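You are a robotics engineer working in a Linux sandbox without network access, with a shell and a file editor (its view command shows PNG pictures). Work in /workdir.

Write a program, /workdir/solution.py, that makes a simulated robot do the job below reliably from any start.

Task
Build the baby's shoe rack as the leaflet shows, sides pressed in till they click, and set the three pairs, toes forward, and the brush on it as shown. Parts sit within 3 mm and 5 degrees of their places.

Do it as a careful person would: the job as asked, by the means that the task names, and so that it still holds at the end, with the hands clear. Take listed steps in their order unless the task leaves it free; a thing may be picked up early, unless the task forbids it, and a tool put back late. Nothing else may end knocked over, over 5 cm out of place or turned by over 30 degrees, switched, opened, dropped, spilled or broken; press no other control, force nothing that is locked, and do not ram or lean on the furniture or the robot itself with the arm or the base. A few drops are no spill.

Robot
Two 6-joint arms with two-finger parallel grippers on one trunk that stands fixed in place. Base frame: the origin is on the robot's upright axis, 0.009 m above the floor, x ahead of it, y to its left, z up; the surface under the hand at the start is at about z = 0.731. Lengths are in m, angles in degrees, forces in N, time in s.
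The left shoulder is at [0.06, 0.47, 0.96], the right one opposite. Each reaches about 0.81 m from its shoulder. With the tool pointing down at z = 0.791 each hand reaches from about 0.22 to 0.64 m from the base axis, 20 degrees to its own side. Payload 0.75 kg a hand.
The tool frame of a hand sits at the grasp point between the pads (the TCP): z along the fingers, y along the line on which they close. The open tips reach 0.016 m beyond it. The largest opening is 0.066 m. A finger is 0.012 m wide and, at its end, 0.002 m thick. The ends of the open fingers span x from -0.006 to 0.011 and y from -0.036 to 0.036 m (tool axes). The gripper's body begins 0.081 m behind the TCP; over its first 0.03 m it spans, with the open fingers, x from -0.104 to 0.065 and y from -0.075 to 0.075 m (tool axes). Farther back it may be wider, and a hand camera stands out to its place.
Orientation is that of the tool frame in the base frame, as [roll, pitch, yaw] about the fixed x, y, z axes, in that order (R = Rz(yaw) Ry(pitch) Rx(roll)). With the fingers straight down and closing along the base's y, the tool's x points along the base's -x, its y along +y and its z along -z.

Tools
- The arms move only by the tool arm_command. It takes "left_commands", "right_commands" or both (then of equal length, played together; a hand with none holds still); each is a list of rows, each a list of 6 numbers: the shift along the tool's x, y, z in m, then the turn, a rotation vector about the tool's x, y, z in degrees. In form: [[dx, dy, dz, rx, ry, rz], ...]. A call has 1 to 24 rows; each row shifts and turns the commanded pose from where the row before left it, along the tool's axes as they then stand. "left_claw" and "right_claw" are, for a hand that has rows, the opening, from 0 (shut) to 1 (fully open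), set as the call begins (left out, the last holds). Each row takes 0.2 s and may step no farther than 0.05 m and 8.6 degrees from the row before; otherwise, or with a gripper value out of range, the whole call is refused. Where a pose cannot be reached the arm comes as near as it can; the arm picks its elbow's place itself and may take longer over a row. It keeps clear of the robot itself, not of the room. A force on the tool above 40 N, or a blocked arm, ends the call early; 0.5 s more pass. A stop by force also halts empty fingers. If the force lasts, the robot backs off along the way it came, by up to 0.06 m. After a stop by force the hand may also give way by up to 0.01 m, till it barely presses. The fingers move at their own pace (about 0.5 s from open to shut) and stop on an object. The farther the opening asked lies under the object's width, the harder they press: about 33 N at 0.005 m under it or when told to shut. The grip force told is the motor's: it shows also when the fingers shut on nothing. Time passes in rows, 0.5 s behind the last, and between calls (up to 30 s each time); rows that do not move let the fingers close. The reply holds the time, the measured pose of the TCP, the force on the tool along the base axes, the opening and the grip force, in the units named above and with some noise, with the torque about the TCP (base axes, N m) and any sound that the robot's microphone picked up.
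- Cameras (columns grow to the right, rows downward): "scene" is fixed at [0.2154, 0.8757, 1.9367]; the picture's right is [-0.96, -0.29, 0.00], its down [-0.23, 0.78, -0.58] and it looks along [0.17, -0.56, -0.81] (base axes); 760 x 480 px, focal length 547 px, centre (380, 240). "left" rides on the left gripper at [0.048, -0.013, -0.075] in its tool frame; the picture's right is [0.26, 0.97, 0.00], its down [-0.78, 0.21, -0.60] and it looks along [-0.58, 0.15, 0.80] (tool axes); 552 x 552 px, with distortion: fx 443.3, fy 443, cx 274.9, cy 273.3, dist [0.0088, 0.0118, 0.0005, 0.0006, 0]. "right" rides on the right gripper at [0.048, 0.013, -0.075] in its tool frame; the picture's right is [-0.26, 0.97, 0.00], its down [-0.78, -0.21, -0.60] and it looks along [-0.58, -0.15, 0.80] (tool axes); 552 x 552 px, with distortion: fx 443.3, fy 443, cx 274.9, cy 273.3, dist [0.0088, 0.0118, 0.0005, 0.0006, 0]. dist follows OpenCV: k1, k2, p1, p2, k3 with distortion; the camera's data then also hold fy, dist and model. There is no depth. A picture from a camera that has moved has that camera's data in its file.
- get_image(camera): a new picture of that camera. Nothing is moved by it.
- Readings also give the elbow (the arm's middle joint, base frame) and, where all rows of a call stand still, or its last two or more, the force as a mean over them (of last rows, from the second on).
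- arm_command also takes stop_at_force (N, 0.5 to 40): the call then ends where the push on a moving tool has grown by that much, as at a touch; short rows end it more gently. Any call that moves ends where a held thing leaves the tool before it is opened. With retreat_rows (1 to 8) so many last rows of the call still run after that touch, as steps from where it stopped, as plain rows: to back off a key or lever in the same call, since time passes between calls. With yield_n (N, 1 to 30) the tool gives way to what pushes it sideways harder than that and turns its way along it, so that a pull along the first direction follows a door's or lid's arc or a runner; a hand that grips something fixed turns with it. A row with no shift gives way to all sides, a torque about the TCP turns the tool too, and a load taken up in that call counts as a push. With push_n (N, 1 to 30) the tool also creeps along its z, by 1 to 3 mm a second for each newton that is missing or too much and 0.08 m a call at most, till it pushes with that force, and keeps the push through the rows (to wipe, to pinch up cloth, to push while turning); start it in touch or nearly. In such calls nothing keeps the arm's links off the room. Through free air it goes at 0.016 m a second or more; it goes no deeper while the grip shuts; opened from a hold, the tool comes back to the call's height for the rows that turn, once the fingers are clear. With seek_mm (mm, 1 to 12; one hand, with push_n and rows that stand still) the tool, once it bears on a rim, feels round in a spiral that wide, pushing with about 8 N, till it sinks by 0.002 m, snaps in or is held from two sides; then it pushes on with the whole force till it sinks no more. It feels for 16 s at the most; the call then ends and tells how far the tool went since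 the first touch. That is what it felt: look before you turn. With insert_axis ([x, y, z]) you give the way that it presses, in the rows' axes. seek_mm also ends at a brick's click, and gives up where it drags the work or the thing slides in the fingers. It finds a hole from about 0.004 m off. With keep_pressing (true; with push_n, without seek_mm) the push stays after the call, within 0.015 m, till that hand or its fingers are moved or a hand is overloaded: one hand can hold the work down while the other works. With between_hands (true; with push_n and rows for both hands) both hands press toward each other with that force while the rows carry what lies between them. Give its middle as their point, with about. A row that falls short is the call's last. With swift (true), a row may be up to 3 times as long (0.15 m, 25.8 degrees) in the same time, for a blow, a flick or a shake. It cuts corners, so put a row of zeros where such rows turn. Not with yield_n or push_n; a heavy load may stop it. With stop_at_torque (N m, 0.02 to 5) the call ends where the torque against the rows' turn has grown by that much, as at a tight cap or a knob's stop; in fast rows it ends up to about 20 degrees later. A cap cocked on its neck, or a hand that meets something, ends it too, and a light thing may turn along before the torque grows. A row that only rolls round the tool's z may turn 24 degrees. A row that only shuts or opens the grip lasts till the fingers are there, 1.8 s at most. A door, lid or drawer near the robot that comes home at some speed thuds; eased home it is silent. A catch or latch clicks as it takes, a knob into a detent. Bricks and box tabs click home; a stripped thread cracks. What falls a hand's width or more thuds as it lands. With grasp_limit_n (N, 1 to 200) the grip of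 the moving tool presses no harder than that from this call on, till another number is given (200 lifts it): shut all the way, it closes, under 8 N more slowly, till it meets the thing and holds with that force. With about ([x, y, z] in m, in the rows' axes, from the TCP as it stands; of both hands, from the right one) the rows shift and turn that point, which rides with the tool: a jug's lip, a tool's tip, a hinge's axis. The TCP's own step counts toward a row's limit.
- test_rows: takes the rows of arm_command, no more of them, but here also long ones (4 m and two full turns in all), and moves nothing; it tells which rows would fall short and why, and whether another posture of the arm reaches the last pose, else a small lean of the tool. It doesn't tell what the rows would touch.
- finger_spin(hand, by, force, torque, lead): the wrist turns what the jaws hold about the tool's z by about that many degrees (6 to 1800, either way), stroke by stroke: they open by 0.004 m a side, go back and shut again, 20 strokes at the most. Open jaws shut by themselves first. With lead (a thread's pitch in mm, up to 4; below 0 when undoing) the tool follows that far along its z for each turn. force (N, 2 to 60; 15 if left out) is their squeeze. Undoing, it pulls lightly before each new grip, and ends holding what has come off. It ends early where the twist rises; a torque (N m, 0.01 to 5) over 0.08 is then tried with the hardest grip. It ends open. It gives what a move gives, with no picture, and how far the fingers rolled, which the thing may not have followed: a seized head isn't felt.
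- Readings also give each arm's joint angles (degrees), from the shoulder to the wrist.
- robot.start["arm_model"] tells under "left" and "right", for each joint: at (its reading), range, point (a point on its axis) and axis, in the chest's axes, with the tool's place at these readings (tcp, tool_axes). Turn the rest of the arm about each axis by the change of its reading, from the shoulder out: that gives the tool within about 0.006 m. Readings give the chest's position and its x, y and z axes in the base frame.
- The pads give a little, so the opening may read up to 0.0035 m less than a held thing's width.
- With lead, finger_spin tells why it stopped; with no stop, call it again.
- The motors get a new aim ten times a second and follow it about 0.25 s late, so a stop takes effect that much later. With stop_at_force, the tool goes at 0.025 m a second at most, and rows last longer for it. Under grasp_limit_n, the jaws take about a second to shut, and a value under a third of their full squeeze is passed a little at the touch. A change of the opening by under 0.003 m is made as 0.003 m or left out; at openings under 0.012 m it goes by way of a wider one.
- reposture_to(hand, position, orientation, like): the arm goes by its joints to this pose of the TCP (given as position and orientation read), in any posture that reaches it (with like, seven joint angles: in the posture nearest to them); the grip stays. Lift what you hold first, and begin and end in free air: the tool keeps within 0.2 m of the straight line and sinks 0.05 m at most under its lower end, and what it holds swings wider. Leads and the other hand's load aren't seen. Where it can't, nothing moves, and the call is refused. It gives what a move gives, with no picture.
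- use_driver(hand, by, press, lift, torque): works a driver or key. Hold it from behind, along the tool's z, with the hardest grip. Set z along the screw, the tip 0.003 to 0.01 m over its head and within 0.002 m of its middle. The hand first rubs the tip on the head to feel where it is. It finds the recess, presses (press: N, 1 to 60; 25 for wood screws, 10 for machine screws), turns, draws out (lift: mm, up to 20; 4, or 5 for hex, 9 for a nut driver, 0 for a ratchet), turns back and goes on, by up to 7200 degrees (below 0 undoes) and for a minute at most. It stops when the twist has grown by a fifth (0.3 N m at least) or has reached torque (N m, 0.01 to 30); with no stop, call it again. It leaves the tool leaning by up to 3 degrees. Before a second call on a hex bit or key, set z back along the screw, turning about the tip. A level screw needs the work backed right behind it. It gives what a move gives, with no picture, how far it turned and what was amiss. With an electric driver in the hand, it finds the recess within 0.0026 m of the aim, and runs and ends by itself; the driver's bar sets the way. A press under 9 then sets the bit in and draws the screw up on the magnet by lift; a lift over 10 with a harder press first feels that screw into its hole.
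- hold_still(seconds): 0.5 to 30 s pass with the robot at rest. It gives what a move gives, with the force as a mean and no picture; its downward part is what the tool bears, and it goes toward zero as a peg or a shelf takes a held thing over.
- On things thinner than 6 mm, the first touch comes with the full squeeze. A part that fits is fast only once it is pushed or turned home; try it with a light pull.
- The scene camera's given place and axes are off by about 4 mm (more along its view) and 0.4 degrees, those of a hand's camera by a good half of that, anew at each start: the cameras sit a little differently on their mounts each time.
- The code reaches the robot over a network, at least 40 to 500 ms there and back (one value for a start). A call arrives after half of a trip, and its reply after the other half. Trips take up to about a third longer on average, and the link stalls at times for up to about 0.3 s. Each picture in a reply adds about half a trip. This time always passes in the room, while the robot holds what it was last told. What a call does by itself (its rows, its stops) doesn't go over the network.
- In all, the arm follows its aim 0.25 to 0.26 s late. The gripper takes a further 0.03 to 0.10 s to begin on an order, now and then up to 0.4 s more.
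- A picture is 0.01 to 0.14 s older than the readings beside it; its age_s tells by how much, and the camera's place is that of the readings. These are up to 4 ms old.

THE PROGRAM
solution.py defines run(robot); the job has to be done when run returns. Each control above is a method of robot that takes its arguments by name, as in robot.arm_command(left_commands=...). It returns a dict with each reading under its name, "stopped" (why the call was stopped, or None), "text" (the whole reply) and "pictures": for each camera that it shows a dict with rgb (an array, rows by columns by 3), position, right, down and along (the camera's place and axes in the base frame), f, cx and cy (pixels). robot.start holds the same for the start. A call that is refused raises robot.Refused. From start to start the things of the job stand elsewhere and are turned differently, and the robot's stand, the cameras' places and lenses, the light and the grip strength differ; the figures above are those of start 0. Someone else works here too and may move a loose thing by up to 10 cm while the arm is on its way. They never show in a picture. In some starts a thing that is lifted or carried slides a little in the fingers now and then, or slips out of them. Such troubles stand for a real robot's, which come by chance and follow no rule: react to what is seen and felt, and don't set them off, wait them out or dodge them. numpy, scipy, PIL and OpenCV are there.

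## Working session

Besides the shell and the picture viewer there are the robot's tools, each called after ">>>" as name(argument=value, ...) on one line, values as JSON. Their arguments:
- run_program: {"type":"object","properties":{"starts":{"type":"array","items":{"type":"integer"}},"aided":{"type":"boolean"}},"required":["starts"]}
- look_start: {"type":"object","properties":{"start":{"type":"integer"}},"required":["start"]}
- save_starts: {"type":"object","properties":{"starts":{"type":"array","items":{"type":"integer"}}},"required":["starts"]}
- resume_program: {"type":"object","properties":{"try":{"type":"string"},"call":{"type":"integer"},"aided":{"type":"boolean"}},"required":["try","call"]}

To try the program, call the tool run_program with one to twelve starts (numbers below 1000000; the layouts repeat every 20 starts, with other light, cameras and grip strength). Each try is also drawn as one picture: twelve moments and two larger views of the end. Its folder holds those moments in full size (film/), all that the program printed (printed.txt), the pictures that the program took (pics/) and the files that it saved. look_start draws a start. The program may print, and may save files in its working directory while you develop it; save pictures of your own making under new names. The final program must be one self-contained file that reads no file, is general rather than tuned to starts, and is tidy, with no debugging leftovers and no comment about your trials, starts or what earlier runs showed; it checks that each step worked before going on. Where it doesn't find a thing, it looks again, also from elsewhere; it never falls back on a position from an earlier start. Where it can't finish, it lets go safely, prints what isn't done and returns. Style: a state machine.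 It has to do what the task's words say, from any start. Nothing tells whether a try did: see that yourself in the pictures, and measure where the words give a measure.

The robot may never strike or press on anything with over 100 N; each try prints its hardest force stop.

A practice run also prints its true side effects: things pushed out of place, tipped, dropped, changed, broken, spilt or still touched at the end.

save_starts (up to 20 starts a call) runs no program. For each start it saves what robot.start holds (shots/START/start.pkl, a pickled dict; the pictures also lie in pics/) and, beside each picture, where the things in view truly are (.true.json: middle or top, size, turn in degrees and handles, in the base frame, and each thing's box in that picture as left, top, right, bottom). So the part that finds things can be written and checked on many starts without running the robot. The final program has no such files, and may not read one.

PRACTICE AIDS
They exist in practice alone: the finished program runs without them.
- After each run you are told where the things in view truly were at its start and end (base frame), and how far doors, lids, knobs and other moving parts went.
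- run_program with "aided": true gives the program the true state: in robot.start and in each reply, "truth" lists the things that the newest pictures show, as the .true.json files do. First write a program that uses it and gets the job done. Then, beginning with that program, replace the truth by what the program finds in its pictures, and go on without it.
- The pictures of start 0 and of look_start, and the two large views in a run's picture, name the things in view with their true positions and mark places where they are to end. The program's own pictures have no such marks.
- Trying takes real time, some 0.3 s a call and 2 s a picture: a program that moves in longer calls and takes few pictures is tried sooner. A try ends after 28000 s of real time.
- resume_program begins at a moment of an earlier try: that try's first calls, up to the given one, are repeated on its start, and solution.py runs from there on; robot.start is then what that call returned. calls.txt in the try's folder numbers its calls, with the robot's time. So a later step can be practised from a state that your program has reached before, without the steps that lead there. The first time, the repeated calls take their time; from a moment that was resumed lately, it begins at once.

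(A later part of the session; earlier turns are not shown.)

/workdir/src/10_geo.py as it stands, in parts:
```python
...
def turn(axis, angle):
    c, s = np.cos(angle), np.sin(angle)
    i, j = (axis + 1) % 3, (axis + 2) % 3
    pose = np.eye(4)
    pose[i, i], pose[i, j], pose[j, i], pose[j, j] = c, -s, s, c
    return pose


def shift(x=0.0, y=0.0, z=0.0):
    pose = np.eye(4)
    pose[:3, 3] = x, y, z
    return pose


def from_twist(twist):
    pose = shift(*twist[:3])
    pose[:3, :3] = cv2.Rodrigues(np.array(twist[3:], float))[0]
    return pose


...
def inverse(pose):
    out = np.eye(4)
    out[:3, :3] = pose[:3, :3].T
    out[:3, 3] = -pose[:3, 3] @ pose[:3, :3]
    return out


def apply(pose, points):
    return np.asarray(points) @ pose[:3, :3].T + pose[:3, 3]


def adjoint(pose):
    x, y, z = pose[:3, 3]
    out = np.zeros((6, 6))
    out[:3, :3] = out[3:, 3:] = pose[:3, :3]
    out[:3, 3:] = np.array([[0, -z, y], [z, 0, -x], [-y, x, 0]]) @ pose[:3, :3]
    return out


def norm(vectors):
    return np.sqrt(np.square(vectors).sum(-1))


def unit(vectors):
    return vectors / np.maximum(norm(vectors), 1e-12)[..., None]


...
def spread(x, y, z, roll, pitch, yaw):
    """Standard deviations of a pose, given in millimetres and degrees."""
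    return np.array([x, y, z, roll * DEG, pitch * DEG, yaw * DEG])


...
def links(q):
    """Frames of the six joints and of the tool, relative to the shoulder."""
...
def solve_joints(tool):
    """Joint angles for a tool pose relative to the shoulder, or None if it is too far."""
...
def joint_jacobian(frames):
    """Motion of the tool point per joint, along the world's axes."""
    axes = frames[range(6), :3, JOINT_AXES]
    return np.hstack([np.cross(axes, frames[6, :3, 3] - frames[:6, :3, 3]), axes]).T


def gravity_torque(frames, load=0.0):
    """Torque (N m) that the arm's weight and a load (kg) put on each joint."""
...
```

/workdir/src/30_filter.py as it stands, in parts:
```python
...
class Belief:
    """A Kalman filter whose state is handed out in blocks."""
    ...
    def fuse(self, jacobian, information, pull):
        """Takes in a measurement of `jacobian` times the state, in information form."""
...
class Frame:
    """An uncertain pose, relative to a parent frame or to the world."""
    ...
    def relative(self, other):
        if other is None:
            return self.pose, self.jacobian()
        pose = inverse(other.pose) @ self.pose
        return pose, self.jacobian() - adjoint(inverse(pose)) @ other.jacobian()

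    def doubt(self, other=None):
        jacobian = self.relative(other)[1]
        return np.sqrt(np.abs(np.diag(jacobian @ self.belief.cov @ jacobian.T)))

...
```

View /tmp/a.png

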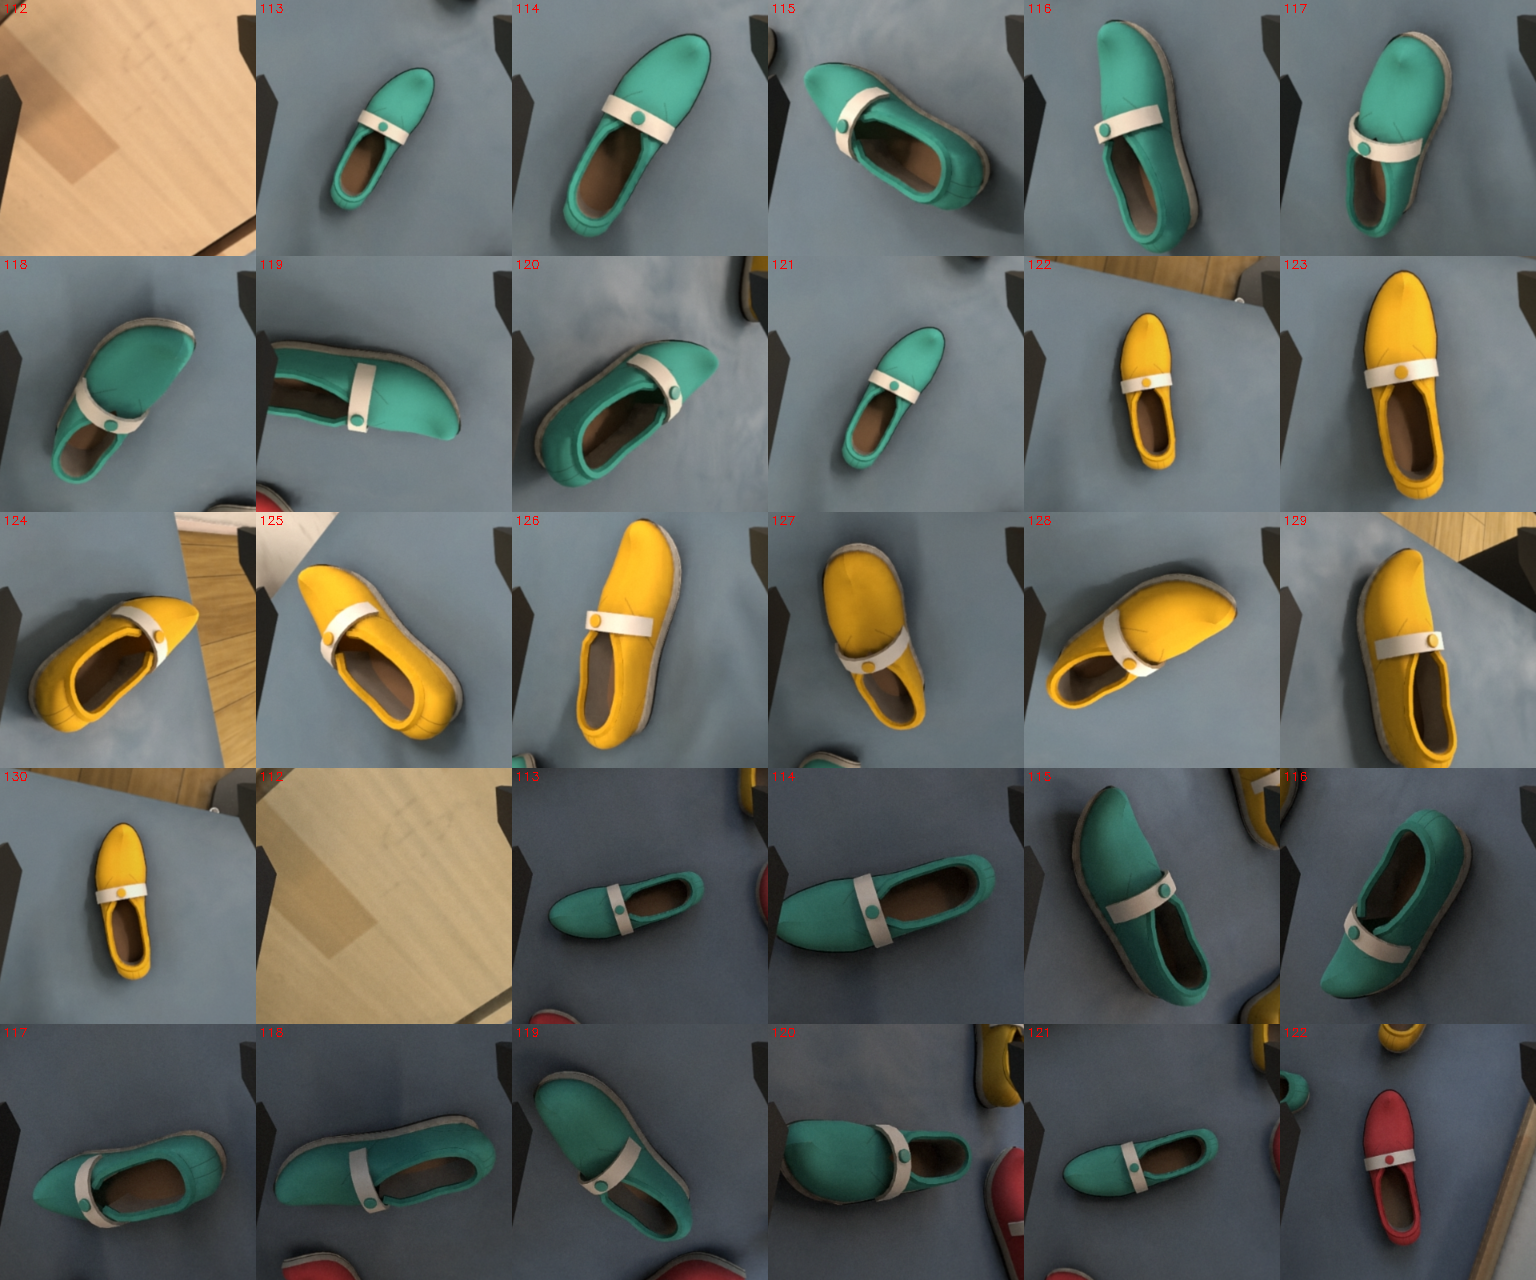

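```bash
cd /workdir/src
cat > 20_shapes.py <<'E'


# ------------------------------------------------------------------ shapes

TABLE, WOOD, MINT, WHITE, YELLOW, RED, TEAL, DARK = range(8)
GROOVE_X, GROOVE_FLOOR, PLINTH_TOP = 105.0, 6.0, 16.0
NOTCH_Y = (-110.0, -78.0, -46.0, -14.0, 20.0, 52.0, 84.0, 116.0)
STEP_HEIGHT = (40.0, 95.0)
HOLDER_X, HOLDER_FLOOR = 24.0, 5.0


class BoxShape:
    """A body made of boxes, each (x0, x1, y0, y1, z0, z1, paint, edge radii)."""

    def __init__(self, name, *boxes):
        self.name = name
        self.boxes = np.array([box[0:6:2] + box[1:6:2] for box in boxes], float)
        self.paints = np.array([box[6] for box in boxes])
        self.paint = self.paints[0]
        self.bounds = np.concatenate([self.boxes[:, :3].min(0), self.boxes[:, 3:].max(0)])
        rows = np.array([row for box, given in zip(self.boxes, boxes)
                         for row in self.edge_samples(box, given[6], given[7])])
        self.point, self.face, self.flank = rows[:, 0:3], rows[:, 3:6], rows[:, 6:9]
        self.radius, self.edge_paint = rows[:, 9:10], rows[:, 10].astype(int)

    def edge_samples(self, box, paint, radii):
        same = self.boxes[self.paints == paint]
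        for (axis, a, b), sign_a, sign_b in itertools.product(((0, 2, 1), (1, 2, 0), (2, 1, 0)),
                                                              (-1, 1), (-1, 1)):
            length = box[3 + axis] - box[axis]
            count = int(np.sqrt(length) * 1.9 - 3.4)
            face, flank = np.eye(3)[a] * sign_a, np.eye(3)[b] * sign_b
            for share in (np.arange(count) + 0.5) / max(count, 1):
                point = np.where(face + flank > 0, box[3:], box[:3])
                point[axis] += 1.5 + share * (length - 3)
                beside = point + 0.1 * np.array([face - flank, flank - face, face + flank])
                inside = (beside[:, None] > same[:, :3]) & (beside[:, None] < same[:, 3:])
                if not inside.all(2).any():
                    yield [*point, *face, *flank, radii[axis], paint]

    def outline(self, eye):
        """The edge samples that face an eye, given in the body's frame."""
        sight = unit(eye - self.point)
        on_face, on_flank = (sight * self.face).sum(1), (sight * self.flank).sum(1)
        crease = (on_face > 0) & (on_flank > 0)
        along, diagonal = np.cross(self.face, self.flank), self.face + self.flank
        out = unit(np.cross(along, sight))
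        out *= np.sign((out * np.where(crease[:, None], self.flank - self.face, diagonal)).sum(1))[:, None]
        point = self.point + self.radius * (np.where(crease[:, None], diagonal * 0.707, out) - diagonal)
        keep = (np.maximum(on_face, on_flank) > 0.15) & ~(crease & (np.minimum(on_face, on_flank) < 0.15))
        return Record(point=point[keep], probe=self.point[keep], along=along[keep], out=out[keep],
                      paint=self.edge_paint[keep], crease=crease[keep])


# Cross-sections of a shoe's upper, toe first: y, middle x, half width, lower z, upper z.
SHOE_SECTIONS = np.array([
    [-52.0, 4.0, 1.5, 9.0, 14.0], [-49.0, 4.0, 7.0, 8.0, 17.0], [-43.0, 4.0, 11.5, 7.0, 17.0],
    [-33.0, 3.3, 15.5, 5.0, 17.0], [-20.0, 2.2, 17.5, 4.0, 18.0], [-6.0, 0.7, 16.0, 4.0, 21.0],
    [10.0, 0.0, 14.0, 4.0, 22.0], [27.0, 0.0, 13.5, 4.0, 23.0], [41.0, 0.0, 12.5, 4.0, 25.0],
    [48.5, 0.0, 8.5, 4.0, 21.0], [52.0, 0.0, 2.0, 4.0, 14.0]])
SHOE_STRAP = np.array([-9.5, -1.5, 0.5, 16.5, 8.0, 26.0, 0.8, 0.8])


class ShoeShape:
    """A shoe with its toe toward -y; the toe curves toward +x or -x as `curve` is 1 or -1."""

    name = "shoe"

    def __init__(self, paint, curve):
        self.paint, self.curve = paint, curve
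        self.boxes = np.array([[-13.5, -8, 0, 13.5, 50, 24], [2 * curve - 17, -36, 0, 2 * curve + 17, -8, 18],
                               [4 * curve - 10, -51, 0, 4 * curve + 10, -36, 17]])
        self.paints = np.full(3, paint)
        self.bounds = np.array([2 * curve - 19, -52.5, 0, 2 * curve + 19, 52.5, 27])
        steps = np.arange(0, len(SHOE_SECTIONS) - 0.9, 1 / 3)
        sections = [np.interp(steps, range(len(column)), column) for column in SHOE_SECTIONS.T]
        self.grid = self.arches(*np.array(sections)[:, :, None], SHOE_STRAP[6])
        self.normal = unit(np.cross(np.gradient(self.grid, axis=0), np.gradient(self.grid, axis=1))) * curve
        self.strap = self.arches(SHOE_STRAP[:2, None], *SHOE_STRAP[2:6], SHOE_STRAP[7])

    def arches(self, y, middle, half, low, high, roundness):
        angle = np.linspace(0, np.pi, 15)
        x = middle + half * np.sign(np.cos(angle)) * np.abs(np.cos(angle)) ** roundness
        z = low + (high - low) * np.abs(np.sin(angle)) ** roundness
        return np.stack(np.broadcast_arrays(x * self.curve, y, z), -1)

    def outline(self, eye):
        """The rim of the coloured upper as the eye sees it, and the edges of the strap."""
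        facing = (unit(eye - self.grid) * self.normal).sum(2)
        pieces = []
        for a, b in ((np.s_[:-1, :], np.s_[1:, :]), (np.s_[:, :-1], np.s_[:, 1:])):
            flips = facing[a] * facing[b] < 0
            share = (facing[a][flips] / (facing[a][flips] - facing[b][flips]))[:, None]
            point, out = (v[a][flips] * (1 - share) + v[b][flips] * share for v in (self.grid, self.normal))
            pieces.append((point, np.cross(out, eye - point), out, self.paint))
        for side in (0, -1):
            seen, welt = facing[:, side] > 0, self.grid[:, side]
            pieces.append((welt[seen], np.gradient(welt, axis=0)[seen], welt[seen] * 0 - UP, self.paint))
        for arch, sign in zip(self.strap, (-1, 1)):
            along = unit(np.gradient(arch, axis=0))
            seen = (np.cross([0, self.curve, 0], along) * unit(eye - arch)).sum(1) > 0.45
            seen[[0, 7, -1]] = False
            pieces.append((arch[seen], along[seen], arch[seen] * 0 + [0, sign, 0], WHITE))
        point, along, out = (np.vstack([piece[i] for piece in pieces]) for i in range(3))
        paint = np.concatenate([np.full(len(piece[0]), piece[3]) for piece in pieces])
        return Record(point=point, probe=point, along=unit(along), out=out, paint=paint,
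                      crease=np.zeros(len(point), bool))


def bar_shape(name, height, paint):
    rounded = (1.5, 1.0, 1.0)
    return BoxShape(name, (-125, 125, -8, 8, 8, height, paint, rounded),
                    *[(x0, x1, -8, 8, 0, 8, paint, rounded)
                      for x0, x1 in ((-125, -110.5), (-99.5, 99.5), (110.5, 125))])


def side_shape():
    ends = sorted([-130, 0, 0, 130] + [y + half for y in NOTCH_Y for half in (-8.5, 8.5)])
    teeth = [(-5, 5, y0, y1, STEP_HEIGHT[y1 > 0] - 8, STEP_HEIGHT[y1 > 0], WHITE, (2.5, 0.3, 0.3))
             for y0, y1 in zip(ends[::2], ends[1::2])]
    return BoxShape("side", (-5, 5, -130, 130, 0, 32, WHITE, SHARP), (-5, 5, 0, 130, 32, 87, WHITE, SHARP), *teeth)


def grooved_board(half_width, groove, floor, front):
    lands = ((-half_width, -groove - 5.5), (5.5 - groove, groove - 5.5), (groove + 5.5, half_width))
    return [(-half_width, half_width, -130.7, 140, 0, floor, WOOD, SHARP),
            (-half_width, half_width, -140, -130.7, 0, 16, front, SHARP),
            (-half_width, half_width, 130.7, 140, floor, 16, WOOD, SHARP),
            *[(x0, x1, -130.7, 130.7, floor, 16, WOOD, SHARP) for x0, x1 in lands]]


SHARP = (0.0, 0.0, 0.0)
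PLINTH = BoxShape("plinth", *grooved_board(125, GROOVE_X, GROOVE_FLOOR, MINT))
HOLDER = BoxShape("holder", *grooved_board(40, HOLDER_X, HOLDER_FLOOR, WOOD))
SIDE = side_shape()
SLAT, RAIL = bar_shape("slat", 16, WOOD), bar_shape("rail", 32, MINT)
BRUSH = BoxShape("brush", (-11, 11, -45, 45, 14, 26, WOOD, (2, 2, 8)), (-9, 9, -42, 42, 0, 14, DARK, SHARP))
SHOES = {(paint, curve): ShoeShape(paint, curve) for paint in (YELLOW, RED, TEAL) for curve in (1, -1)}

# The finger on the +y side with the gripper shut, in the tool frame: its hull, and the three
# edges that its camera sees against the room (start, way, outward direction).
FINGER_HULL = np.array([[x, y, z] for z, xs, ys in ((16, (-6, 3.9), (0, 1.5)), (-26, (-22.3, 12.7), (4.6, 19.5)),
                                                    (-42, (-28, 20), (6.4, 24)), (-62, (-20, 15), (8.6, 24)))
                        for x in xs for y in ys])
FINGER_EDGES = np.array([[[3.82, 0.1, 16.0], [-9.8, 0.0, 0.0], [0, 0, 1]],
                         [[3.85, 1.45, 16.0], [7.28, 14.98, -35.0], [0, 1, 1]],
                         [[-6.0, 0.0, 16.0], [-13.55, 4.2, -35.0], [-1, 0, 0]]])


def finger_points(points, gap):
    """Points of the shut +y finger, moved to both fingers at an opening."""
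    moved = points + [0, gap / 2, 0]
    return np.array([moved, moved * [1, -1, 1]])


class FingerShape:
    """The outline of both fingers at a given opening."""

    name = "fingers"

    def __init__(self, gap):
        self.gap = gap

    def outline(self, eye):
        share = np.tile(np.linspace(0.12, 0.9, 12), 3)[:, None]
        start, way, out = np.repeat(FINGER_EDGES, 12, 0).transpose(1, 0, 2)
        point = np.vstack(finger_points(start + share * way, self.gap))
        return Record(point=point, probe=point, along=np.vstack(finger_points(unit(way), 0)),
                      out=np.vstack(finger_points(out, 0)), paint=np.full(len(point), DARK),
                      crease=np.zeros(len(point), bool))
E
cat > 40_vision.py <<'E'


# ------------------------------------------------------------------ vision

class Palette:
    """What each paint looks like to one camera: log(R/G), log(B/G) and log brightness."""

    def __init__(self):
        self.mean = np.array([[-0.18, 0.12, 4.5], [0.2, -0.38, 4.9], [-0.25, -0.2, 5.0], [0.03, -0.08, 5.1],
                              [0.22, -1.15, 4.8], [0.95, -0.05, 4.3], [-0.7, -0.03, 4.5], [0.02, -0.05, 3.6]])
        self.sigma = np.array([[0.09, 0.1, 0.45], [0.1, 0.15, 0.5], [0.1, 0.1, 0.4], [0.05, 0.08, 0.35],
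                               [0.15, 0.25, 0.5], [0.25, 0.25, 0.5], [0.18, 0.15, 0.5], [0.09, 0.1, 0.35]])
        self.learned = np.zeros(len(self.mean))

    @staticmethod
    def features(rgb):
        red, green, blue = np.moveaxis(np.log(rgb.astype(np.float32) + 6), -1, 0)
        return np.stack([red - green, blue - green, (red + green + blue) / 3], -1)

    def classify(self, rgb):
        """The probability of each paint, along a new last axis."""
        features = self.features(rgb)
        weight = np.stack([(1 + np.square((features - mean) / sigma).sum(-1) / 8) ** -5.5 / sigma.prod()
                           for mean, sigma in zip(np.float32(self.mean), np.float32(self.sigma))], -1)
        return weight / weight.sum(-1, keepdims=True)

    def learn(self, paint, rgb):
        if len(rgb) >= 20:
            self.learned[paint] += 1
            rate = max(0.1, 1 / (self.learned[paint] + 0.3))
            self.mean[paint] += rate * (np.median(self.features(rgb), 0) - self.mean[paint])


class View:
    """One picture without its lens distortion, with the camera's frame and palette."""

    def __init__(self, picture, camera):
        self.camera, self.pose = camera, camera.frame.pose
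        self.focal = np.array([picture["f"], picture.get("fy", picture["f"])], float)
        self.centre = np.array([picture["cx"], picture["cy"]]) - 0.5
        rgb = np.ascontiguousarray(picture["rgb"], np.uint8)
        if picture.get("dist") is not None:
            matrix = np.vstack([np.column_stack([np.diag(self.focal), self.centre]), UP])
            rgb = cv2.undistort(rgb, matrix, np.array(picture["dist"], float))
        self.rgb = rgb.astype(np.float32)
        self.clear = np.zeros(rgb.shape[:2], np.uint8)
        self.clear[6:-6, 6:-6] = 1

    def pixels(self, points):
        """Pixels of points given in the camera's frame."""
        return points[..., :2] / np.maximum(points[..., 2:], 3.0) * self.focal + self.centre

    def rays(self, pixels):
        return np.column_stack([(pixels - self.centre) / self.focal, np.ones(len(pixels))])

    def cover(self, mask, points, margin):
        """Blanks the convex hull of points, given in the camera's frame, in a mask."""
        if (points[:, 2] > 3).any():
            hull = cv2.convexHull(np.clip(self.pixels(points), -2e4, 2e4).astype(np.int32))
            cv2.fillConvexPoly(mask, hull, 0)
            cv2.polylines(mask, [hull], True, 0, 2 * margin + 1)


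def sample(image, pixels, mode=cv2.INTER_LINEAR):
    grid = np.float32(pixels if pixels.ndim == 3 else pixels[None])
    return cv2.remap(image, grid, None, mode).reshape(pixels.shape[:-1] + image.shape[2:])


def cast(rays, bodies):
    """Depth and paint of what camera rays meet; bodies are (shape, pose in the camera)."""
    depth, paint = np.full(len(rays), np.inf), np.full(len(rays), TABLE)

    def entry(boxes, origin, slope):
        low, high = (boxes[:, :3] - origin) * slope[:, None], (boxes[:, 3:] - origin) * slope[:, None]
        near, far = np.minimum(low, high).max(2), np.maximum(low, high).min(2)
        return np.where((near < far) & (far > 0), near, np.inf)

    for shape, pose in bodies:
        origin, slope = inverse(pose)[:3, 3], 1 / (rays @ pose[:3, :3] + 1e-12)
        which = np.flatnonzero(entry(shape.bounds[None], origin, slope)[:, 0] < depth)
        if len(which):
            near = entry(shape.boxes, origin, slope[which])
            nearer = near.min(1) < depth[which]
            depth[which[nearer]], paint[which[nearer]] = near.min(1)[nearer], shape.paints[near.argmin(1)][nearer]
    return depth, paint


def expected_edges(view, shape, pose, others):
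    """Where a shape at a pose in the camera should show edges, and how they move with it."""
    line = shape.outline(inverse(pose)[:3, 3])
    point = apply(pose, line.point)
    pixel = view.pixels(point)
    along = view.pixels(point + 0.1 * line.along @ pose[:3, :3].T) - pixel
    normal = unit(along)[:, ::-1] * [1, -1]
    normal *= np.sign(((view.pixels(point + 0.1 * line.out @ pose[:3, :3].T) - pixel) * normal).sum(1))[:, None]
    keep = (point[:, 2] > 25) & (norm(along) * point[:, 2] > 0.03 * view.focal[0])
    keep = np.flatnonzero(keep & (sample(view.clear, pixel, cv2.INTER_NEAREST) > 0))
    probe = apply(pose, line.probe[keep])
    beside = view.pixels(probe) + np.reshape([0.02, 3.0, -3.0], (3, 1, 1)) * normal[keep]
    rays = view.rays(beside.reshape(-1, 2))
    depth, paint = (v.reshape(3, -1) for v in cast(rays, others))
    seen = (depth[[0, 2]] > probe[:, 2] - 2).all(0) & (depth[1] > probe[:, 2] - 6)
    if isinstance(shape, BoxShape):
        own_depth, own_paint = (v.reshape(3, -1) for v in cast(rays, [(shape, pose)]))
        seen &= own_depth[0] > probe[:, 2] - 1
        paint = np.where(own_depth < depth, own_paint, paint)
    keep, beyond = keep[seen], paint[1][seen]
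    point, normal = point[keep], normal[keep]
    lever = normal * view.focal / point[:, 2:]
    lever = np.column_stack([lever, -(lever * point[:, :2]).sum(1) / point[:, 2]]) @ pose[:3, :3]
    return Record(pixel=pixel[keep], normal=normal, paint=line.paint[keep], beyond=beyond,
                  crease=line.crease[keep], point=line.point[keep],
                  motion=np.hstack([lever, np.cross(line.point[keep], lever)]))


def found_edges(view, edges, reach):
    """The likeliest colour steps along each edge's normal: their offsets and their merits."""
    steps = np.arange(-reach - 4, reach + 4.1, 0.5)
    grid = edges.pixel[:, None] + steps[:, None] * edges.normal[:, None]
    along = (edges.normal[:, ::-1] * [1.3, -1.3])[:, None]
    colour = sum(sample(view.rgb, grid + k * along) for k in (-1, 0, 1)) / 3
    slope = norm(gaussian_filter1d(colour, 1.5, axis=1, order=1))
    colour = gaussian_filter1d(colour, 1.2, axis=1)
    strength = slope / (colour.mean(2) + 25)
    peak = (slope > np.roll(slope, 1, 1)) & (slope >= np.roll(slope, -1, 1)) & (strength > 0.008)
    peak &= (np.abs(steps) <= reach) & (sample(view.clear, grid, cv2.INTER_NEAREST) > 0)
    row, at = np.nonzero(peak)
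    inside, outside = colour[row, at - 4], colour[row, at + 4]
    own, beyond, each = edges.paint[row], edges.beyond[row], np.arange(len(row))
    within, without = view.camera.palette.classify(np.array([inside, outside]))
    contrast = np.where(own == beyond, np.where(inside.sum(1) > outside.sum(1), 1.0, 0.5),
                        1 - 0.6 * without[each, own])
    merit, offset = np.zeros(peak.shape), np.zeros(peak.shape)
    merit[row, at] = np.tanh(strength[row, at] / 0.035) * np.sqrt(within[each, own]) * contrast
    before, top, after = slope[row, at - 1], slope[row, at], slope[row, at + 1]
    offset[row, at] = steps[at] + 0.25 * (before - after) / (before - 2 * top + after)
    best = np.argsort(-merit, 1)[:, :3 if reach < 12 else 6]
    return np.take_along_axis(offset, best, 1), np.take_along_axis(merit, best, 1)


def search_twist(motion, offset, merit, width):
    """Anneals a swarm of whitened twists toward the one that explains the most edges."""
    random = np.random.default_rng(0)
    rows = random.permutation(len(motion))[:140]
    motion, offset, merit = (np.float32(v[rows]) for v in (motion, offset, merit))
    swarm = 1.2 * random.standard_normal((1500 if width > 12 else 200, 6))
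    blur = width / 2.5
    while True:
        miss = (np.float32(swarm) @ motion.T)[:, None] - offset.T
        score = (merit.T / (1 + np.square(miss / max(blur, 1.0)))).max(1).mean(1) - 0.004 * np.square(swarm).sum(1)
        elite = swarm[np.argsort(-score)[:16]]
        if blur < 1.0:
            return elite[0]
        step = np.linalg.cholesky(np.linalg.inv(6 * np.eye(6) + 6 * motion.T @ motion / len(motion) / blur ** 2))
        swarm = np.vstack([elite, np.repeat(elite, 14, 0) + random.standard_normal((224, 6)) @ step.T])
        blur *= 0.65


def fit_shape(view, shape, pose, cov, others):
    """Fits a shape to a view from a pose in the camera with that covariance.

    Gives None if too little of it is in sight, else the share of its edges that were found
    and the measured twist in information form.
    """
    root = np.linalg.cholesky(cov + np.diag(np.square(MODEL_ERROR)))
    twist = np.zeros(6)
    for stage in range(4):
        edges = expected_edges(view, shape, pose @ from_twist(twist), others)
        if len(edges.pixel) < 10:
            return None
        motion = edges.motion @ root
        width = np.percentile(norm(motion), 90)
        offset, merit = found_edges(view, edges, 4 if stage else int(min(3 * width + 3, 130)))
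        offset += (edges.motion @ twist)[:, None]
        state = search_twist(motion, offset, merit, width) if stage == 0 and width > 1.5 \
            else np.linalg.solve(root, twist)
        precision = np.where(edges.crease, 0.3, 1.0) / (0.25 + 0.006 * len(motion))
        for tolerance in (2.0, 1.4, 1.0, 0.8):
            miss = offset - (motion @ state)[:, None]
            agreement = merit / (1 + np.square(miss / tolerance) / 2) ** 2
            target, weight = offset[range(len(miss)), agreement.argmax(1)], agreement.max(1) * precision
            state = np.linalg.solve(np.eye(6) + motion.T * weight @ motion, motion.T * weight @ target)
        moved, twist = np.abs(edges.motion @ (root @ state - twist)).max(), root @ state
        if moved < 2.5:
            break
    hit = ((np.abs(miss) < 1.0 + 0.5 * norm(edges.motion[:, :3])[:, None]) & (merit > 0.25)).any(1)
    information, pull = edges.motion.T * weight @ edges.motion, edges.motion.T * weight @ target
    soften = np.linalg.inv(np.eye(6) + information * np.square(MODEL_ERROR))
    plain = np.where(edges.crease | (edges.paint == edges.beyond) | (edges.point[:, 2] < 4), 0.25, 1.0)
    return Record(share=np.average(hit, weights=plain), count=plain.sum(), twist=twist, surprise=norm(state),
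                  information=soften @ information, pull=soften @ pull, edges=edges, hit=hit,
                  quality=agreement.max(1).mean())


MODEL_ERROR = spread(0.12, 0.12, 0.15, 0.06, 0.06, 0.04)
E
cat > ../dev/lib.py <<'E'
import glob,pickle,time,sys
for f in sorted(glob.glob('/workdir/src/*.py')): exec(compile(open(f).read(),f,'exec'))
np.set_printoptions(suppress=True,linewidth=170,precision=3)
def fmt(x): return np.r_[x[:3],np.degrees(x[3:])].round(2)
def campose(p):
    M=shift(*np.array(p['position'])*1000);M[:3,:3]=Rotation.from_matrix(np.array([p['right'],p['down'],p['along']]).T).as_matrix();return M
def toolpose(r,h):
    M=shift(*np.array(r[h+'_position'])*1000);M[:3,:3]=Rotation.from_euler('xyz',r[h+'_orientation'],degrees=True).as_matrix();return M
def drawfit(im,f,sc=1):
    for p,h in zip(f.edges.pixel,f.hit): cv2.circle(im,(int((p[0]+.5)*sc),int((p[1]+.5)*sc)),1,(255,0,0) if h else (0,0,255),-1)
def tile(ims,cols,out='/tmp/a.png',sc=1):
    H=max(i.shape[0] for i in ims);W=max(i.shape[1] for i in ims)
    ims=[np.pad(i,((0,H-i.shape[0]),(0,W-i.shape[1]),(0,0))) for i in ims]
    while len(ims)%cols: ims.append(np.zeros_like(ims[0]))
    cv2.imwrite(out,cv2.resize(np.vstack([np.hstack(ims[i:i+cols]) for i in range(0,len(ims),cols)]),None,fx=sc,fy=sc,interpolation=cv2.INTER_AREA))
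E
cd ../dev; cat > k1.py <<'E'
from lib import *
run=sys.argv[1]
L=pickle.load(open(f'/workdir/runs/{run}/log.pkl','rb'));tr=L[0][2]['truth'];z0=tr[0]['foot_top_z'][0]*1000
B=Belief()
class Tool(Frame):
    def __init__(s,h):
        s.belief=B;s.base=Frame(B,None,shift(*SHOULDER[h]-[0,0,z0]),spread(4,4,4,.5,.5,.5));s.off=B.add(np.array([2,1.5,1.5,4,3,3])*DEG);s.sl=B.add(SL)
    @property
    def pose(s): return s.base.pose@links(s.q+B.x[s.off]+B.x[s.sl])[6]
    def jacobian(s):
        F=links(s.q+B.x[s.off]+B.x[s.sl]);J=adjoint(inverse(F[6]))@s.base.jacobian();j=joint_jacobian(F);R=F[6,:3,:3]
        J[:,s.off]=J[:,s.sl]=np.vstack([R.T@j[:3],R.T@j[3:]]);return J
SL=np.array([.2,.2,.2,.4,.3,.5])*DEG
parts=[]
for t in tr:
    sh={'rack plinth':PLINTH,'rack slat':SLAT,'heel rail':RAIL,'small shoe brush':BRUSH}.get(t['name'])
    if sh: f=Frame(B,None,shift(t['centre'][0]*1e3,t['centre'][1]*1e3)@turn(2,t['yaw']*DEG),spread(.4,.4,.01,.001,.001,.4));f.shape=sh;parts.append(f)
M0={'left':from_twist(np.r_[47.45,-12.58,-73.75,np.radians([-31.19,-24.0,72.47])]),'right':from_twist(np.r_[46.07,11.92,-74.95,np.radians([-25.7,-33.4,100.82])])}
tools={h:Tool(h) for h in HANDS};cams={h:Record(frame=Frame(B,tools[h],M0[h],spread(2.5,2.5,3,.3,.3,.3)),palette=Palette()) for h in HANDS}
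out=[];ims=[];t0=time.time()
for i,(n,k,r) in enumerate(L):
    if 't' in r: rd=r
    if run!='006_start2' and i>436: break
    for h,p in r['pictures'].items():
        if h=='scene' or i==0: continue
        tl=tools[h];tl.q=solve_joints(shift(*-SHOULDER[h])@campose(p)@inverse(M0[h]));cam=cams[h];v=View(p,cam);gap=rd[h+'_finger_gap']*1e3
        qr=np.radians(np.array(rd[h+'_joint angles'])[[0,1,3,4,5,6]])
        if qr[4]<0.1: continue
        im=v.rgb[:,:,::-1].astype('u1').copy()
        T,J=tl.relative(cam.frame);f=fit_shape(v,FingerShape(gap),T,J@B.cov@J.T,[]);s=f'{i} {h} F{f.share:.2f} '
        if f.share>.5: B.fuse(J,f.information,f.pull)
        drawfit(im,f)
        for P in finger_points(FINGER_HULL,gap): v.cover(v.clear,apply(inverse(cam.frame.local),P),4)
        Hs=np.zeros((6,6));obs=[]
        for a,pt in enumerate(parts):
            T,J=pt.relative(cam.frame);C=inverse(cam.frame.pose)
            if a and pt.doubt(cam.frame)[:2].max()>6: continue
            f=fit_shape(v,pt.shape,T,J@B.cov@J.T,[(o.shape,C@o.pose) for o in parts if o is not pt])
            if f is None: continue
            s+=f'{pt.shape.name[0]}{f.share:.2f}/{f.count:.0f}/{f.surprise:.1f} ';drawfit(im,f)
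            if f.share>.6 and (f.count>60 or pt.doubt(cam.frame)[:2].max()<6): B.fuse(J,f.information,f.pull);obs.append((a,T,f.information,f.pull))
        if len(out)%7==0: print(s)
        ims.append(im);out.append((i,h,tl.q,obs,B.x[tl.sl].copy()))
print(time.time()-t0,len(out))
for h in HANDS: print(h,np.degrees(B.x[tools[h].off]),fmt(B.x[tools[h].base.block]),fmt(B.x[cams[h].frame.block]),np.degrees(np.std([o[4] for o in out if o[1]==h],0)))
pickle.dump((out,[p.pose for p in parts],{h:(B.x[tools[h].off],tools[h].base.pose,cams[h].frame.local) for h in HANDS},z0),open(f'k_{run}.pkl','wb'))
tile([ims[j] for j in(0,1,3,5,55,59)],3)
E
python3 k1.py 006_start2
```

```text
6 left F0.99 p0.97/78/1.4 s0.98/11/1.2 s1.00/51/1.0 s0.99/34/1.1 r1.00/25/1.0 s0.99/28/1.1 s0.99/32/0.7 s1.00/33/0.9 r0.99/37/1.1 b0.93/58/1.0 
27 left F0.88 p0.28/38/1.2 s0.13/18/0.4 s0.19/33/1.6 r0.10/19/0.6 s0.00/19/0.0 s1.00/11/1.2 s0.87/22/5.6 r0.00/21/0.4 
48 left F0.88 p0.07/14/0.3 s0.27/8/0.2 s0.48/36/3.3 r0.35/16/1.0 s0.34/22/2.0 s0.71/43/4.3 s0.48/41/3.1 r0.35/49/1.4 
69 left F0.98 p0.70/72/1.8 s0.25/16/1.6 s0.19/21/0.3 s0.35/27/0.6 r0.29/17/0.1 s0.43/24/1.1 s0.16/38/0.4 s0.14/44/0.1 r0.23/44/0.5 b0.91/58/4.6 
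89 left F0.74 p0.42/63/0.8 s0.28/23/2.6 s0.04/12/0.9 r0.17/18/0.3 s0.90/10/2.4 s0.59/18/2.9 r0.20/10/0.4 b0.80/59/3.9 
103 left F0.97 p0.70/47/1.7 s0.80/20/4.3 s0.95/24/5.0 r0.40/26/2.0 s0.91/14/3.9 s0.91/14/1.0 s0.87/22/1.9 r0.33/24/1.0 b0.86/59/0.6 
117 left F0.95 p0.70/50/1.4 s0.78/18/2.8 s0.93/19/3.0 r0.81/24/3.0 s0.90/10/2.4 s0.92/12/0.9 s0.95/20/1.3 r0.92/12/2.0 b0.91/59/0.9 
192 left F0.26 p0.29/66/1.4 
209 right F0.89 p1.00/43/1.4 
230 right F0.83 p0.54/96/1.3 
251 right F0.84 p1.00/22/5.1 
272 right F0.98 p0.06/35/0.2 
291 right F0.98 p0.37/32/1.4 b0.17/32/0.2 
305 right F1.00 p0.06/40/0.2 b0.13/32/1.2 
319 right F1.00 p0.07/30/0.2 b0.14/32/0.8 
394 right F0.30 p0.13/62/0.7 s0.00/9/0.1 s0.09/12/0.1 r0.44/8/0.8 
412 right F1.00 
433 right F1.00 
454 right F1.00 
2.9549036026000977 127
left [ 1.798  0.079 -0.196 -3.347 -0.137  2.483] [-7.3  -0.41 -4.92 -0.56 -0.23  0.11] [-3.71  5.07 -0.38  0.54  0.33  0.02] [0.004 0.005 0.002 0.001 0.001 0.012]
right [ 0.201 -0.821 -0.012 -1.83  -0.218 -4.03 ] [-2.72  9.55  2.31 -0.7   0.17  0.01] [ 3.21  4.13  0.4  -0.05 -0.35 -0.  ] [0.001 0.006 0.002 0.004 0.001 0.023]
```

View /tmp/a.png

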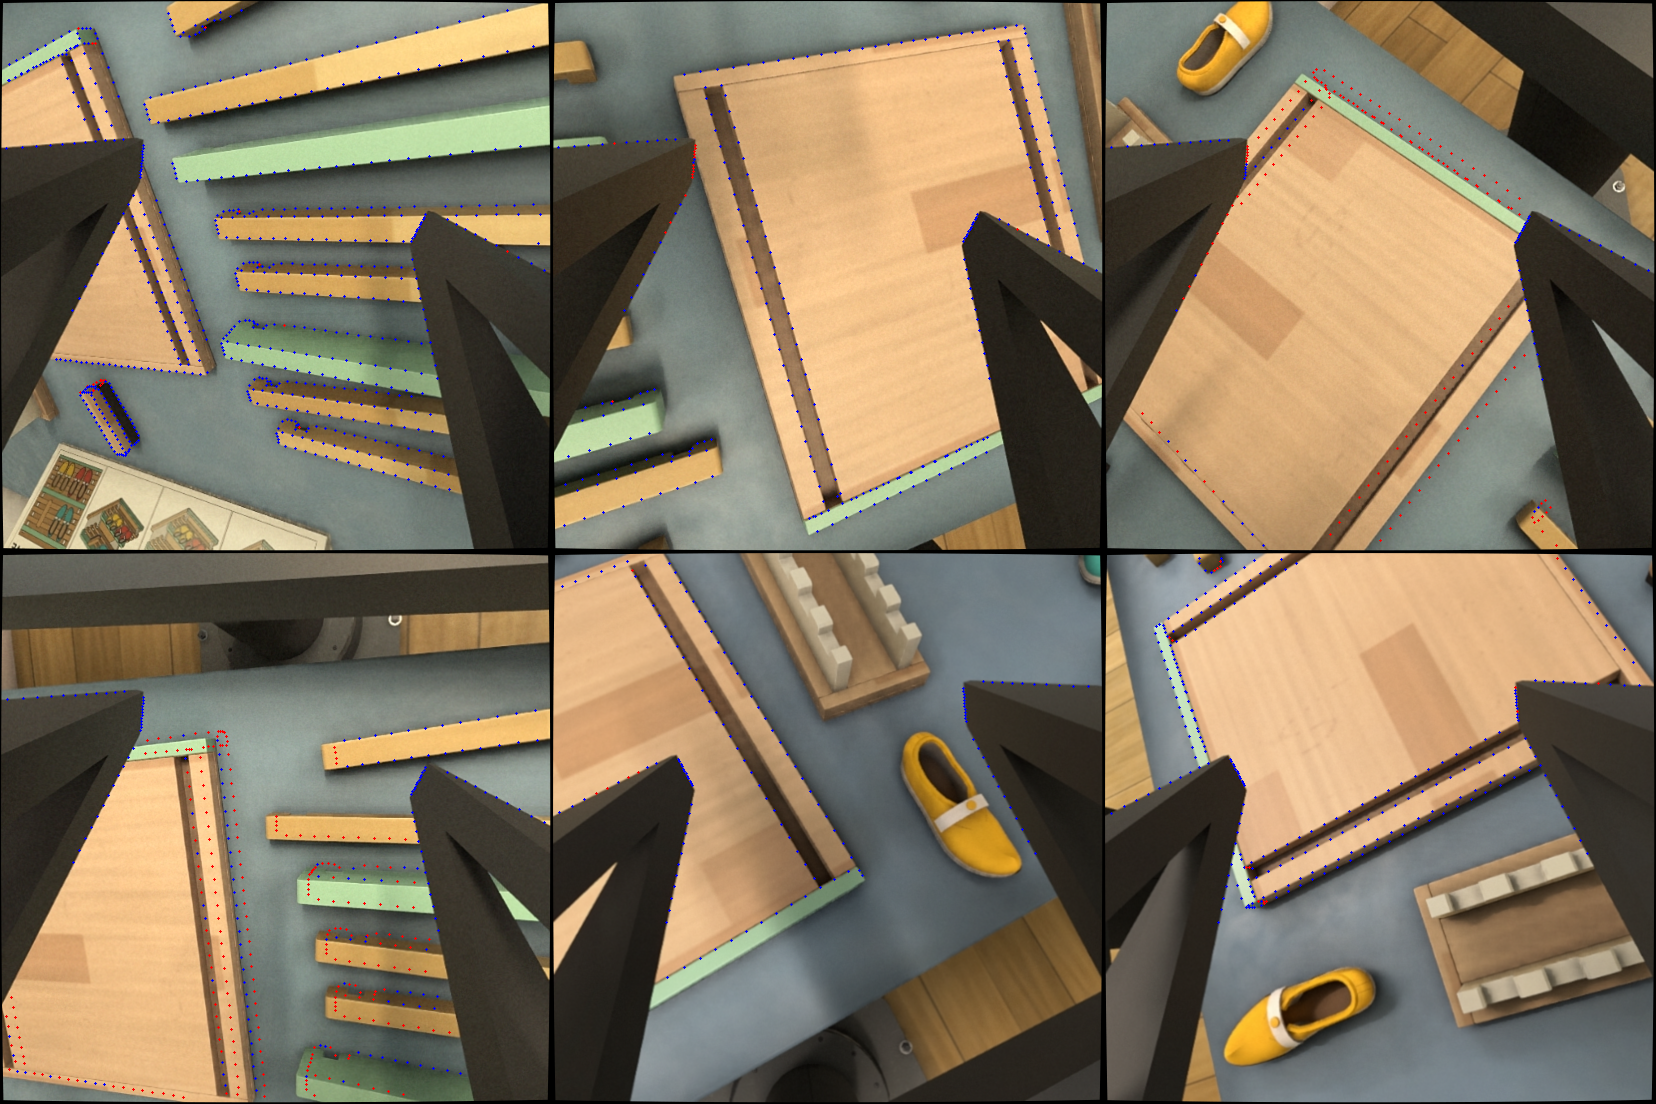

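```bash
cd /workdir/dev; sed -i 's/        if qr\[4\]<0.1: continue/        if qr[4]<0.1: continue\n        B.fade(tl.sl,SL)/' k1.py; python3 k1.py 006_start7 | cut -c1-150;python3 k1.py 006_start12 | cut -c1-150 | tail -3; python3 k1.py 006_start2 | cut -c1-150
```

```text
6 left F0.87 p0.98/59/0.7 
27 left F1.00 p1.00/48/2.5 s0.50/8/1.0 s0.97/46/2.1 r0.98/29/1.2 s0.99/41/1.7 s1.00/19/2.2 r1.00/18/1.1 
48 left F0.93 p1.00/51/1.9 s0.97/33/1.0 s0.98/33/0.9 r0.99/30/0.8 s1.00/35/0.5 s1.00/32/0.3 s0.93/28/0.7 r1.00/31/0.5 b0.94/13/0.3 
72 left F0.99 p0.97/86/2.6 r1.00/10/1.7 b0.91/57/1.3 
91 left F0.98 p1.00/48/1.6 s0.95/26/0.9 s1.00/27/0.4 r1.00/21/0.9 s1.00/21/0.5 s1.00/12/0.9 s0.91/19/0.7 r1.00/13/0.7 b0.92/58/1.7 
105 left F0.98 p0.98/43/1.3 s1.00/15/0.6 s1.00/34/0.9 r1.00/27/0.6 s1.00/31/0.4 s1.00/16/0.7 s0.94/26/0.4 r1.00/16/0.6 b0.93/58/1.2 
119 left F1.00 p1.00/44/1.1 s1.00/18/0.5 s1.00/30/0.6 r1.00/21/0.6 s1.00/22/0.4 s1.00/13/0.5 s0.91/18/0.4 r1.00/13/0.4 b0.94/58/0.8 
194 left F1.00 p1.00/62/2.3 
212 right F1.00 p1.00/82/2.0 
233 right F1.00 p1.00/51/1.6 b0.85/21/1.8 
254 right F1.00 p0.78/61/1.3 
275 right F1.00 p1.00/28/2.0 b0.71/9/1.0 
293 right F1.00 p0.98/42/1.3 b0.93/51/2.1 
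307 right F0.99 p1.00/42/1.4 b0.88/32/0.9 
321 right F1.00 p1.00/40/1.0 b0.96/51/1.3 
396 right F0.71 p1.00/57/1.9 s0.87/10/1.6 s1.00/4/0.2 
415 right F1.00 
436 right F0.98 
3.917142152786255 120
left [-0.271 -1.56   0.473  0.506 -0.954 -1.012] [-4.18 -0.38 -5.05  0.42  0.39 -0.02] [-1.91  4.35  0.52 -0.36  0.2  -0.32] [0.13  0.119 0.226 0.296 
right [-1.019 -0.834  0.881  1.762 -0.099 -2.333] [-3.39  2.57 -1.21  0.   -0.06 -0.06] [ 3.9   2.17  2.11 -0.49 -0.72 -0.11] [0.134 0.108 0.113 0.25 
3.8272974491119385 120
left [ 0.582 -0.971  0.185 -1.897  0.981 -2.167] [ 1.54  0.76 -3.01  0.03  0.41  0.04] [-0.1   6.16  1.85 -0.69  0.4  -0.18] [0.149 0.116 0.214 0.286 
right [-0.899 -0.611  0.307  1.154 -1.263 -1.938] [-9.    1.27 -0.74  0.19  0.46 -0.06] [ 3.75  0.06  5.69 -0.64 -0.59 -0.1 ] [0.114 0.076 0.112 0.294
6 left F0.99 p0.97/78/1.4 s0.98/11/1.2 s1.00/51/1.0 s0.99/34/1.1 r1.00/25/1.0 s0.99/28/1.1 s0.99/32/0.7 s1.00/33/0.9 r0.99/37/1.1 b0.93/58/1.0 
27 left F0.88 p0.92/37/1.9 s0.94/4/1.3 s0.93/15/1.1 s0.99/33/1.0 r1.00/10/1.0 s1.00/19/0.6 s1.00/11/1.3 s1.00/22/1.1 r1.00/17/1.4 
48 left F0.87 p1.00/28/2.0 s0.97/10/1.2 s0.98/36/1.1 r0.93/18/0.8 s0.99/22/0.9 s0.91/38/0.9 s0.95/42/1.2 r1.00/51/0.7 
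69 left F1.00 p0.97/70/2.0 s1.00/15/2.0 s1.00/38/1.8 s0.95/27/0.9 r1.00/17/0.8 s1.00/26/0.5 s1.00/40/1.2 s0.99/42/0.3 r0.96/42/0.3 b0.95/58/1.4 
89 left F0.72 p1.00/66/1.6 s0.96/26/0.9 s1.00/12/0.5 r1.00/18/0.4 s1.00/7/0.6 s1.00/11/0.4 s1.00/17/0.9 r0.95/11/0.6 b0.89/59/1.5 
103 left F0.95 p0.98/46/0.9 s1.00/20/1.4 s1.00/24/0.9 r1.00/26/0.6 s1.00/14/0.4 s1.00/14/0.5 s1.00/23/0.4 r0.99/24/0.4 b0.93/59/0.7 
117 left F0.94 p1.00/49/0.8 s1.00/18/0.7 s0.95/21/0.7 r1.00/24/0.5 s1.00/10/0.4 s1.00/13/0.5 s1.00/20/0.4 r0.99/23/0.6 b0.93/59/1.0 
192 left F0.25 p1.00/70/2.6 
209 right F0.89 p1.00/43/1.4 
230 right F0.83 p0.93/94/1.9 
251 right F0.84 p1.00/22/1.2 
272 right F0.98 p1.00/36/2.5 
291 right F0.98 p1.00/37/1.5 b0.97/32/1.9 
305 right F1.00 p1.00/41/1.7 b0.97/32/1.2 
319 right F1.00 p1.00/31/1.0 b0.97/32/1.4 
394 right F0.28 p1.00/66/2.0 s1.00/8/1.7 s0.91/8/0.5 r0.88/4/0.1 
412 right F1.00 
433 right F1.00 
454 right F1.00 
3.9488837718963623 127
left [ 0.989 -0.958  0.254 -3.704  0.384  2.061] [-0.97  3.35 -5.22  0.05  0.08  0.06] [-3.42  3.63 -0.4  -0.49  0.16 -0.16] [0.152 0.108 0.212 0.253 
right [ 0.452 -1.103 -0.069 -1.537  0.407 -4.088] [-2.58  2.33 -5.2  -0.39  0.16  0.03] [ 3.11  3.81  0.37 -0.26 -0.29  0.03] [0.102 0.062 0.113 0.227
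```

```bash
cd /workdir/dev; python3 -c "import matplotlib" ; cat > plot.py <<'E'
import numpy as np,cv2
COL=[(200,0,0),(0,0,220),(0,150,0),(200,0,200),(0,160,220),(150,150,0),(0,0,0),(120,120,120)]
def plot(series,title='',w=260,h=200,line=False,ylim=None):
    im=np.full((h,w,3),255,'u1');X=np.concatenate([s[0] for s in series]);Y=np.concatenate([s[1] for s in series])
    x0,x1=X.min(),X.max()+1e-9;y0,y1=ylim or (Y.min(),Y.max()+1e-9)
    f=lambda x,y:(int(8+(x-x0)/(x1-x0)*(w-16)),int(h-14-(y-y0)/(y1-y0)*(h-30)))
    cv2.line(im,f(x0,0),f(x1,0),(200,200,200));cv2.line(im,f(0,y0),f(0,y1),(200,200,200));cv2.rectangle(im,(0,0),(w-1,h-1),(0,0,0))
    for k,(x,y) in enumerate(series):
        P=[f(a,b) for a,b in zip(x,y)]
        for p in P: cv2.circle(im,p,1 if line else 2,COL[k%8],-1)
        if line: cv2.polylines(im,[np.array(P)],False,COL[k%8])
    cv2.putText(im,f'{title} y {y0:.2f}..{y1:.2f}',(3,12),0,.38,(0,0,0));cv2.putText(im,f'x {x0:.2f}..{x1:.2f}',(3,h-3),0,.35,(0,0,0));return im
E
cat > k2.py <<'E'
from lib import *
from plot import plot
S=[]
for run in ('006_start2','006_start7','006_start12'):
    out=pickle.load(open(f'k_{run}.pkl','rb'))[0]
    for h in HANDS:
        o=[x for x in out if x[1]==h][:48];q=np.array([x[2] for x in o]);S.append((np.degrees(q),np.array([gravity_torque(links(a)) for a in q]),np.degrees([x[4] for x in o])))
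ims=[plot([(t[:26,j],s[:26,j]) for q,t,s in S],f'j{j+1} vs torque') for j in range(6)]
ims+=[plot([(np.diff(q[:26,j]),s[1:26,j]) for q,t,s in S],f'j{j+1} vs dq') for j in range(6)]
ims+=[plot([(np.arange(22),s[26:,j]) for q,t,s in S],f'j{j+1} hyst',line=True) for j in range(6)]
ims+=[plot([(q[:26,j],s[:26,j]) for q,t,s in S],f'j{j+1} vs q') for j in range(6)]
tile(ims,6)
E
python3 k2.py
```

```text
Traceback (most recent call last):
  File "<string>", line 1, in <module>
    import matplotlib
ModuleNotFoundError: No module named 'matplotlib'
```

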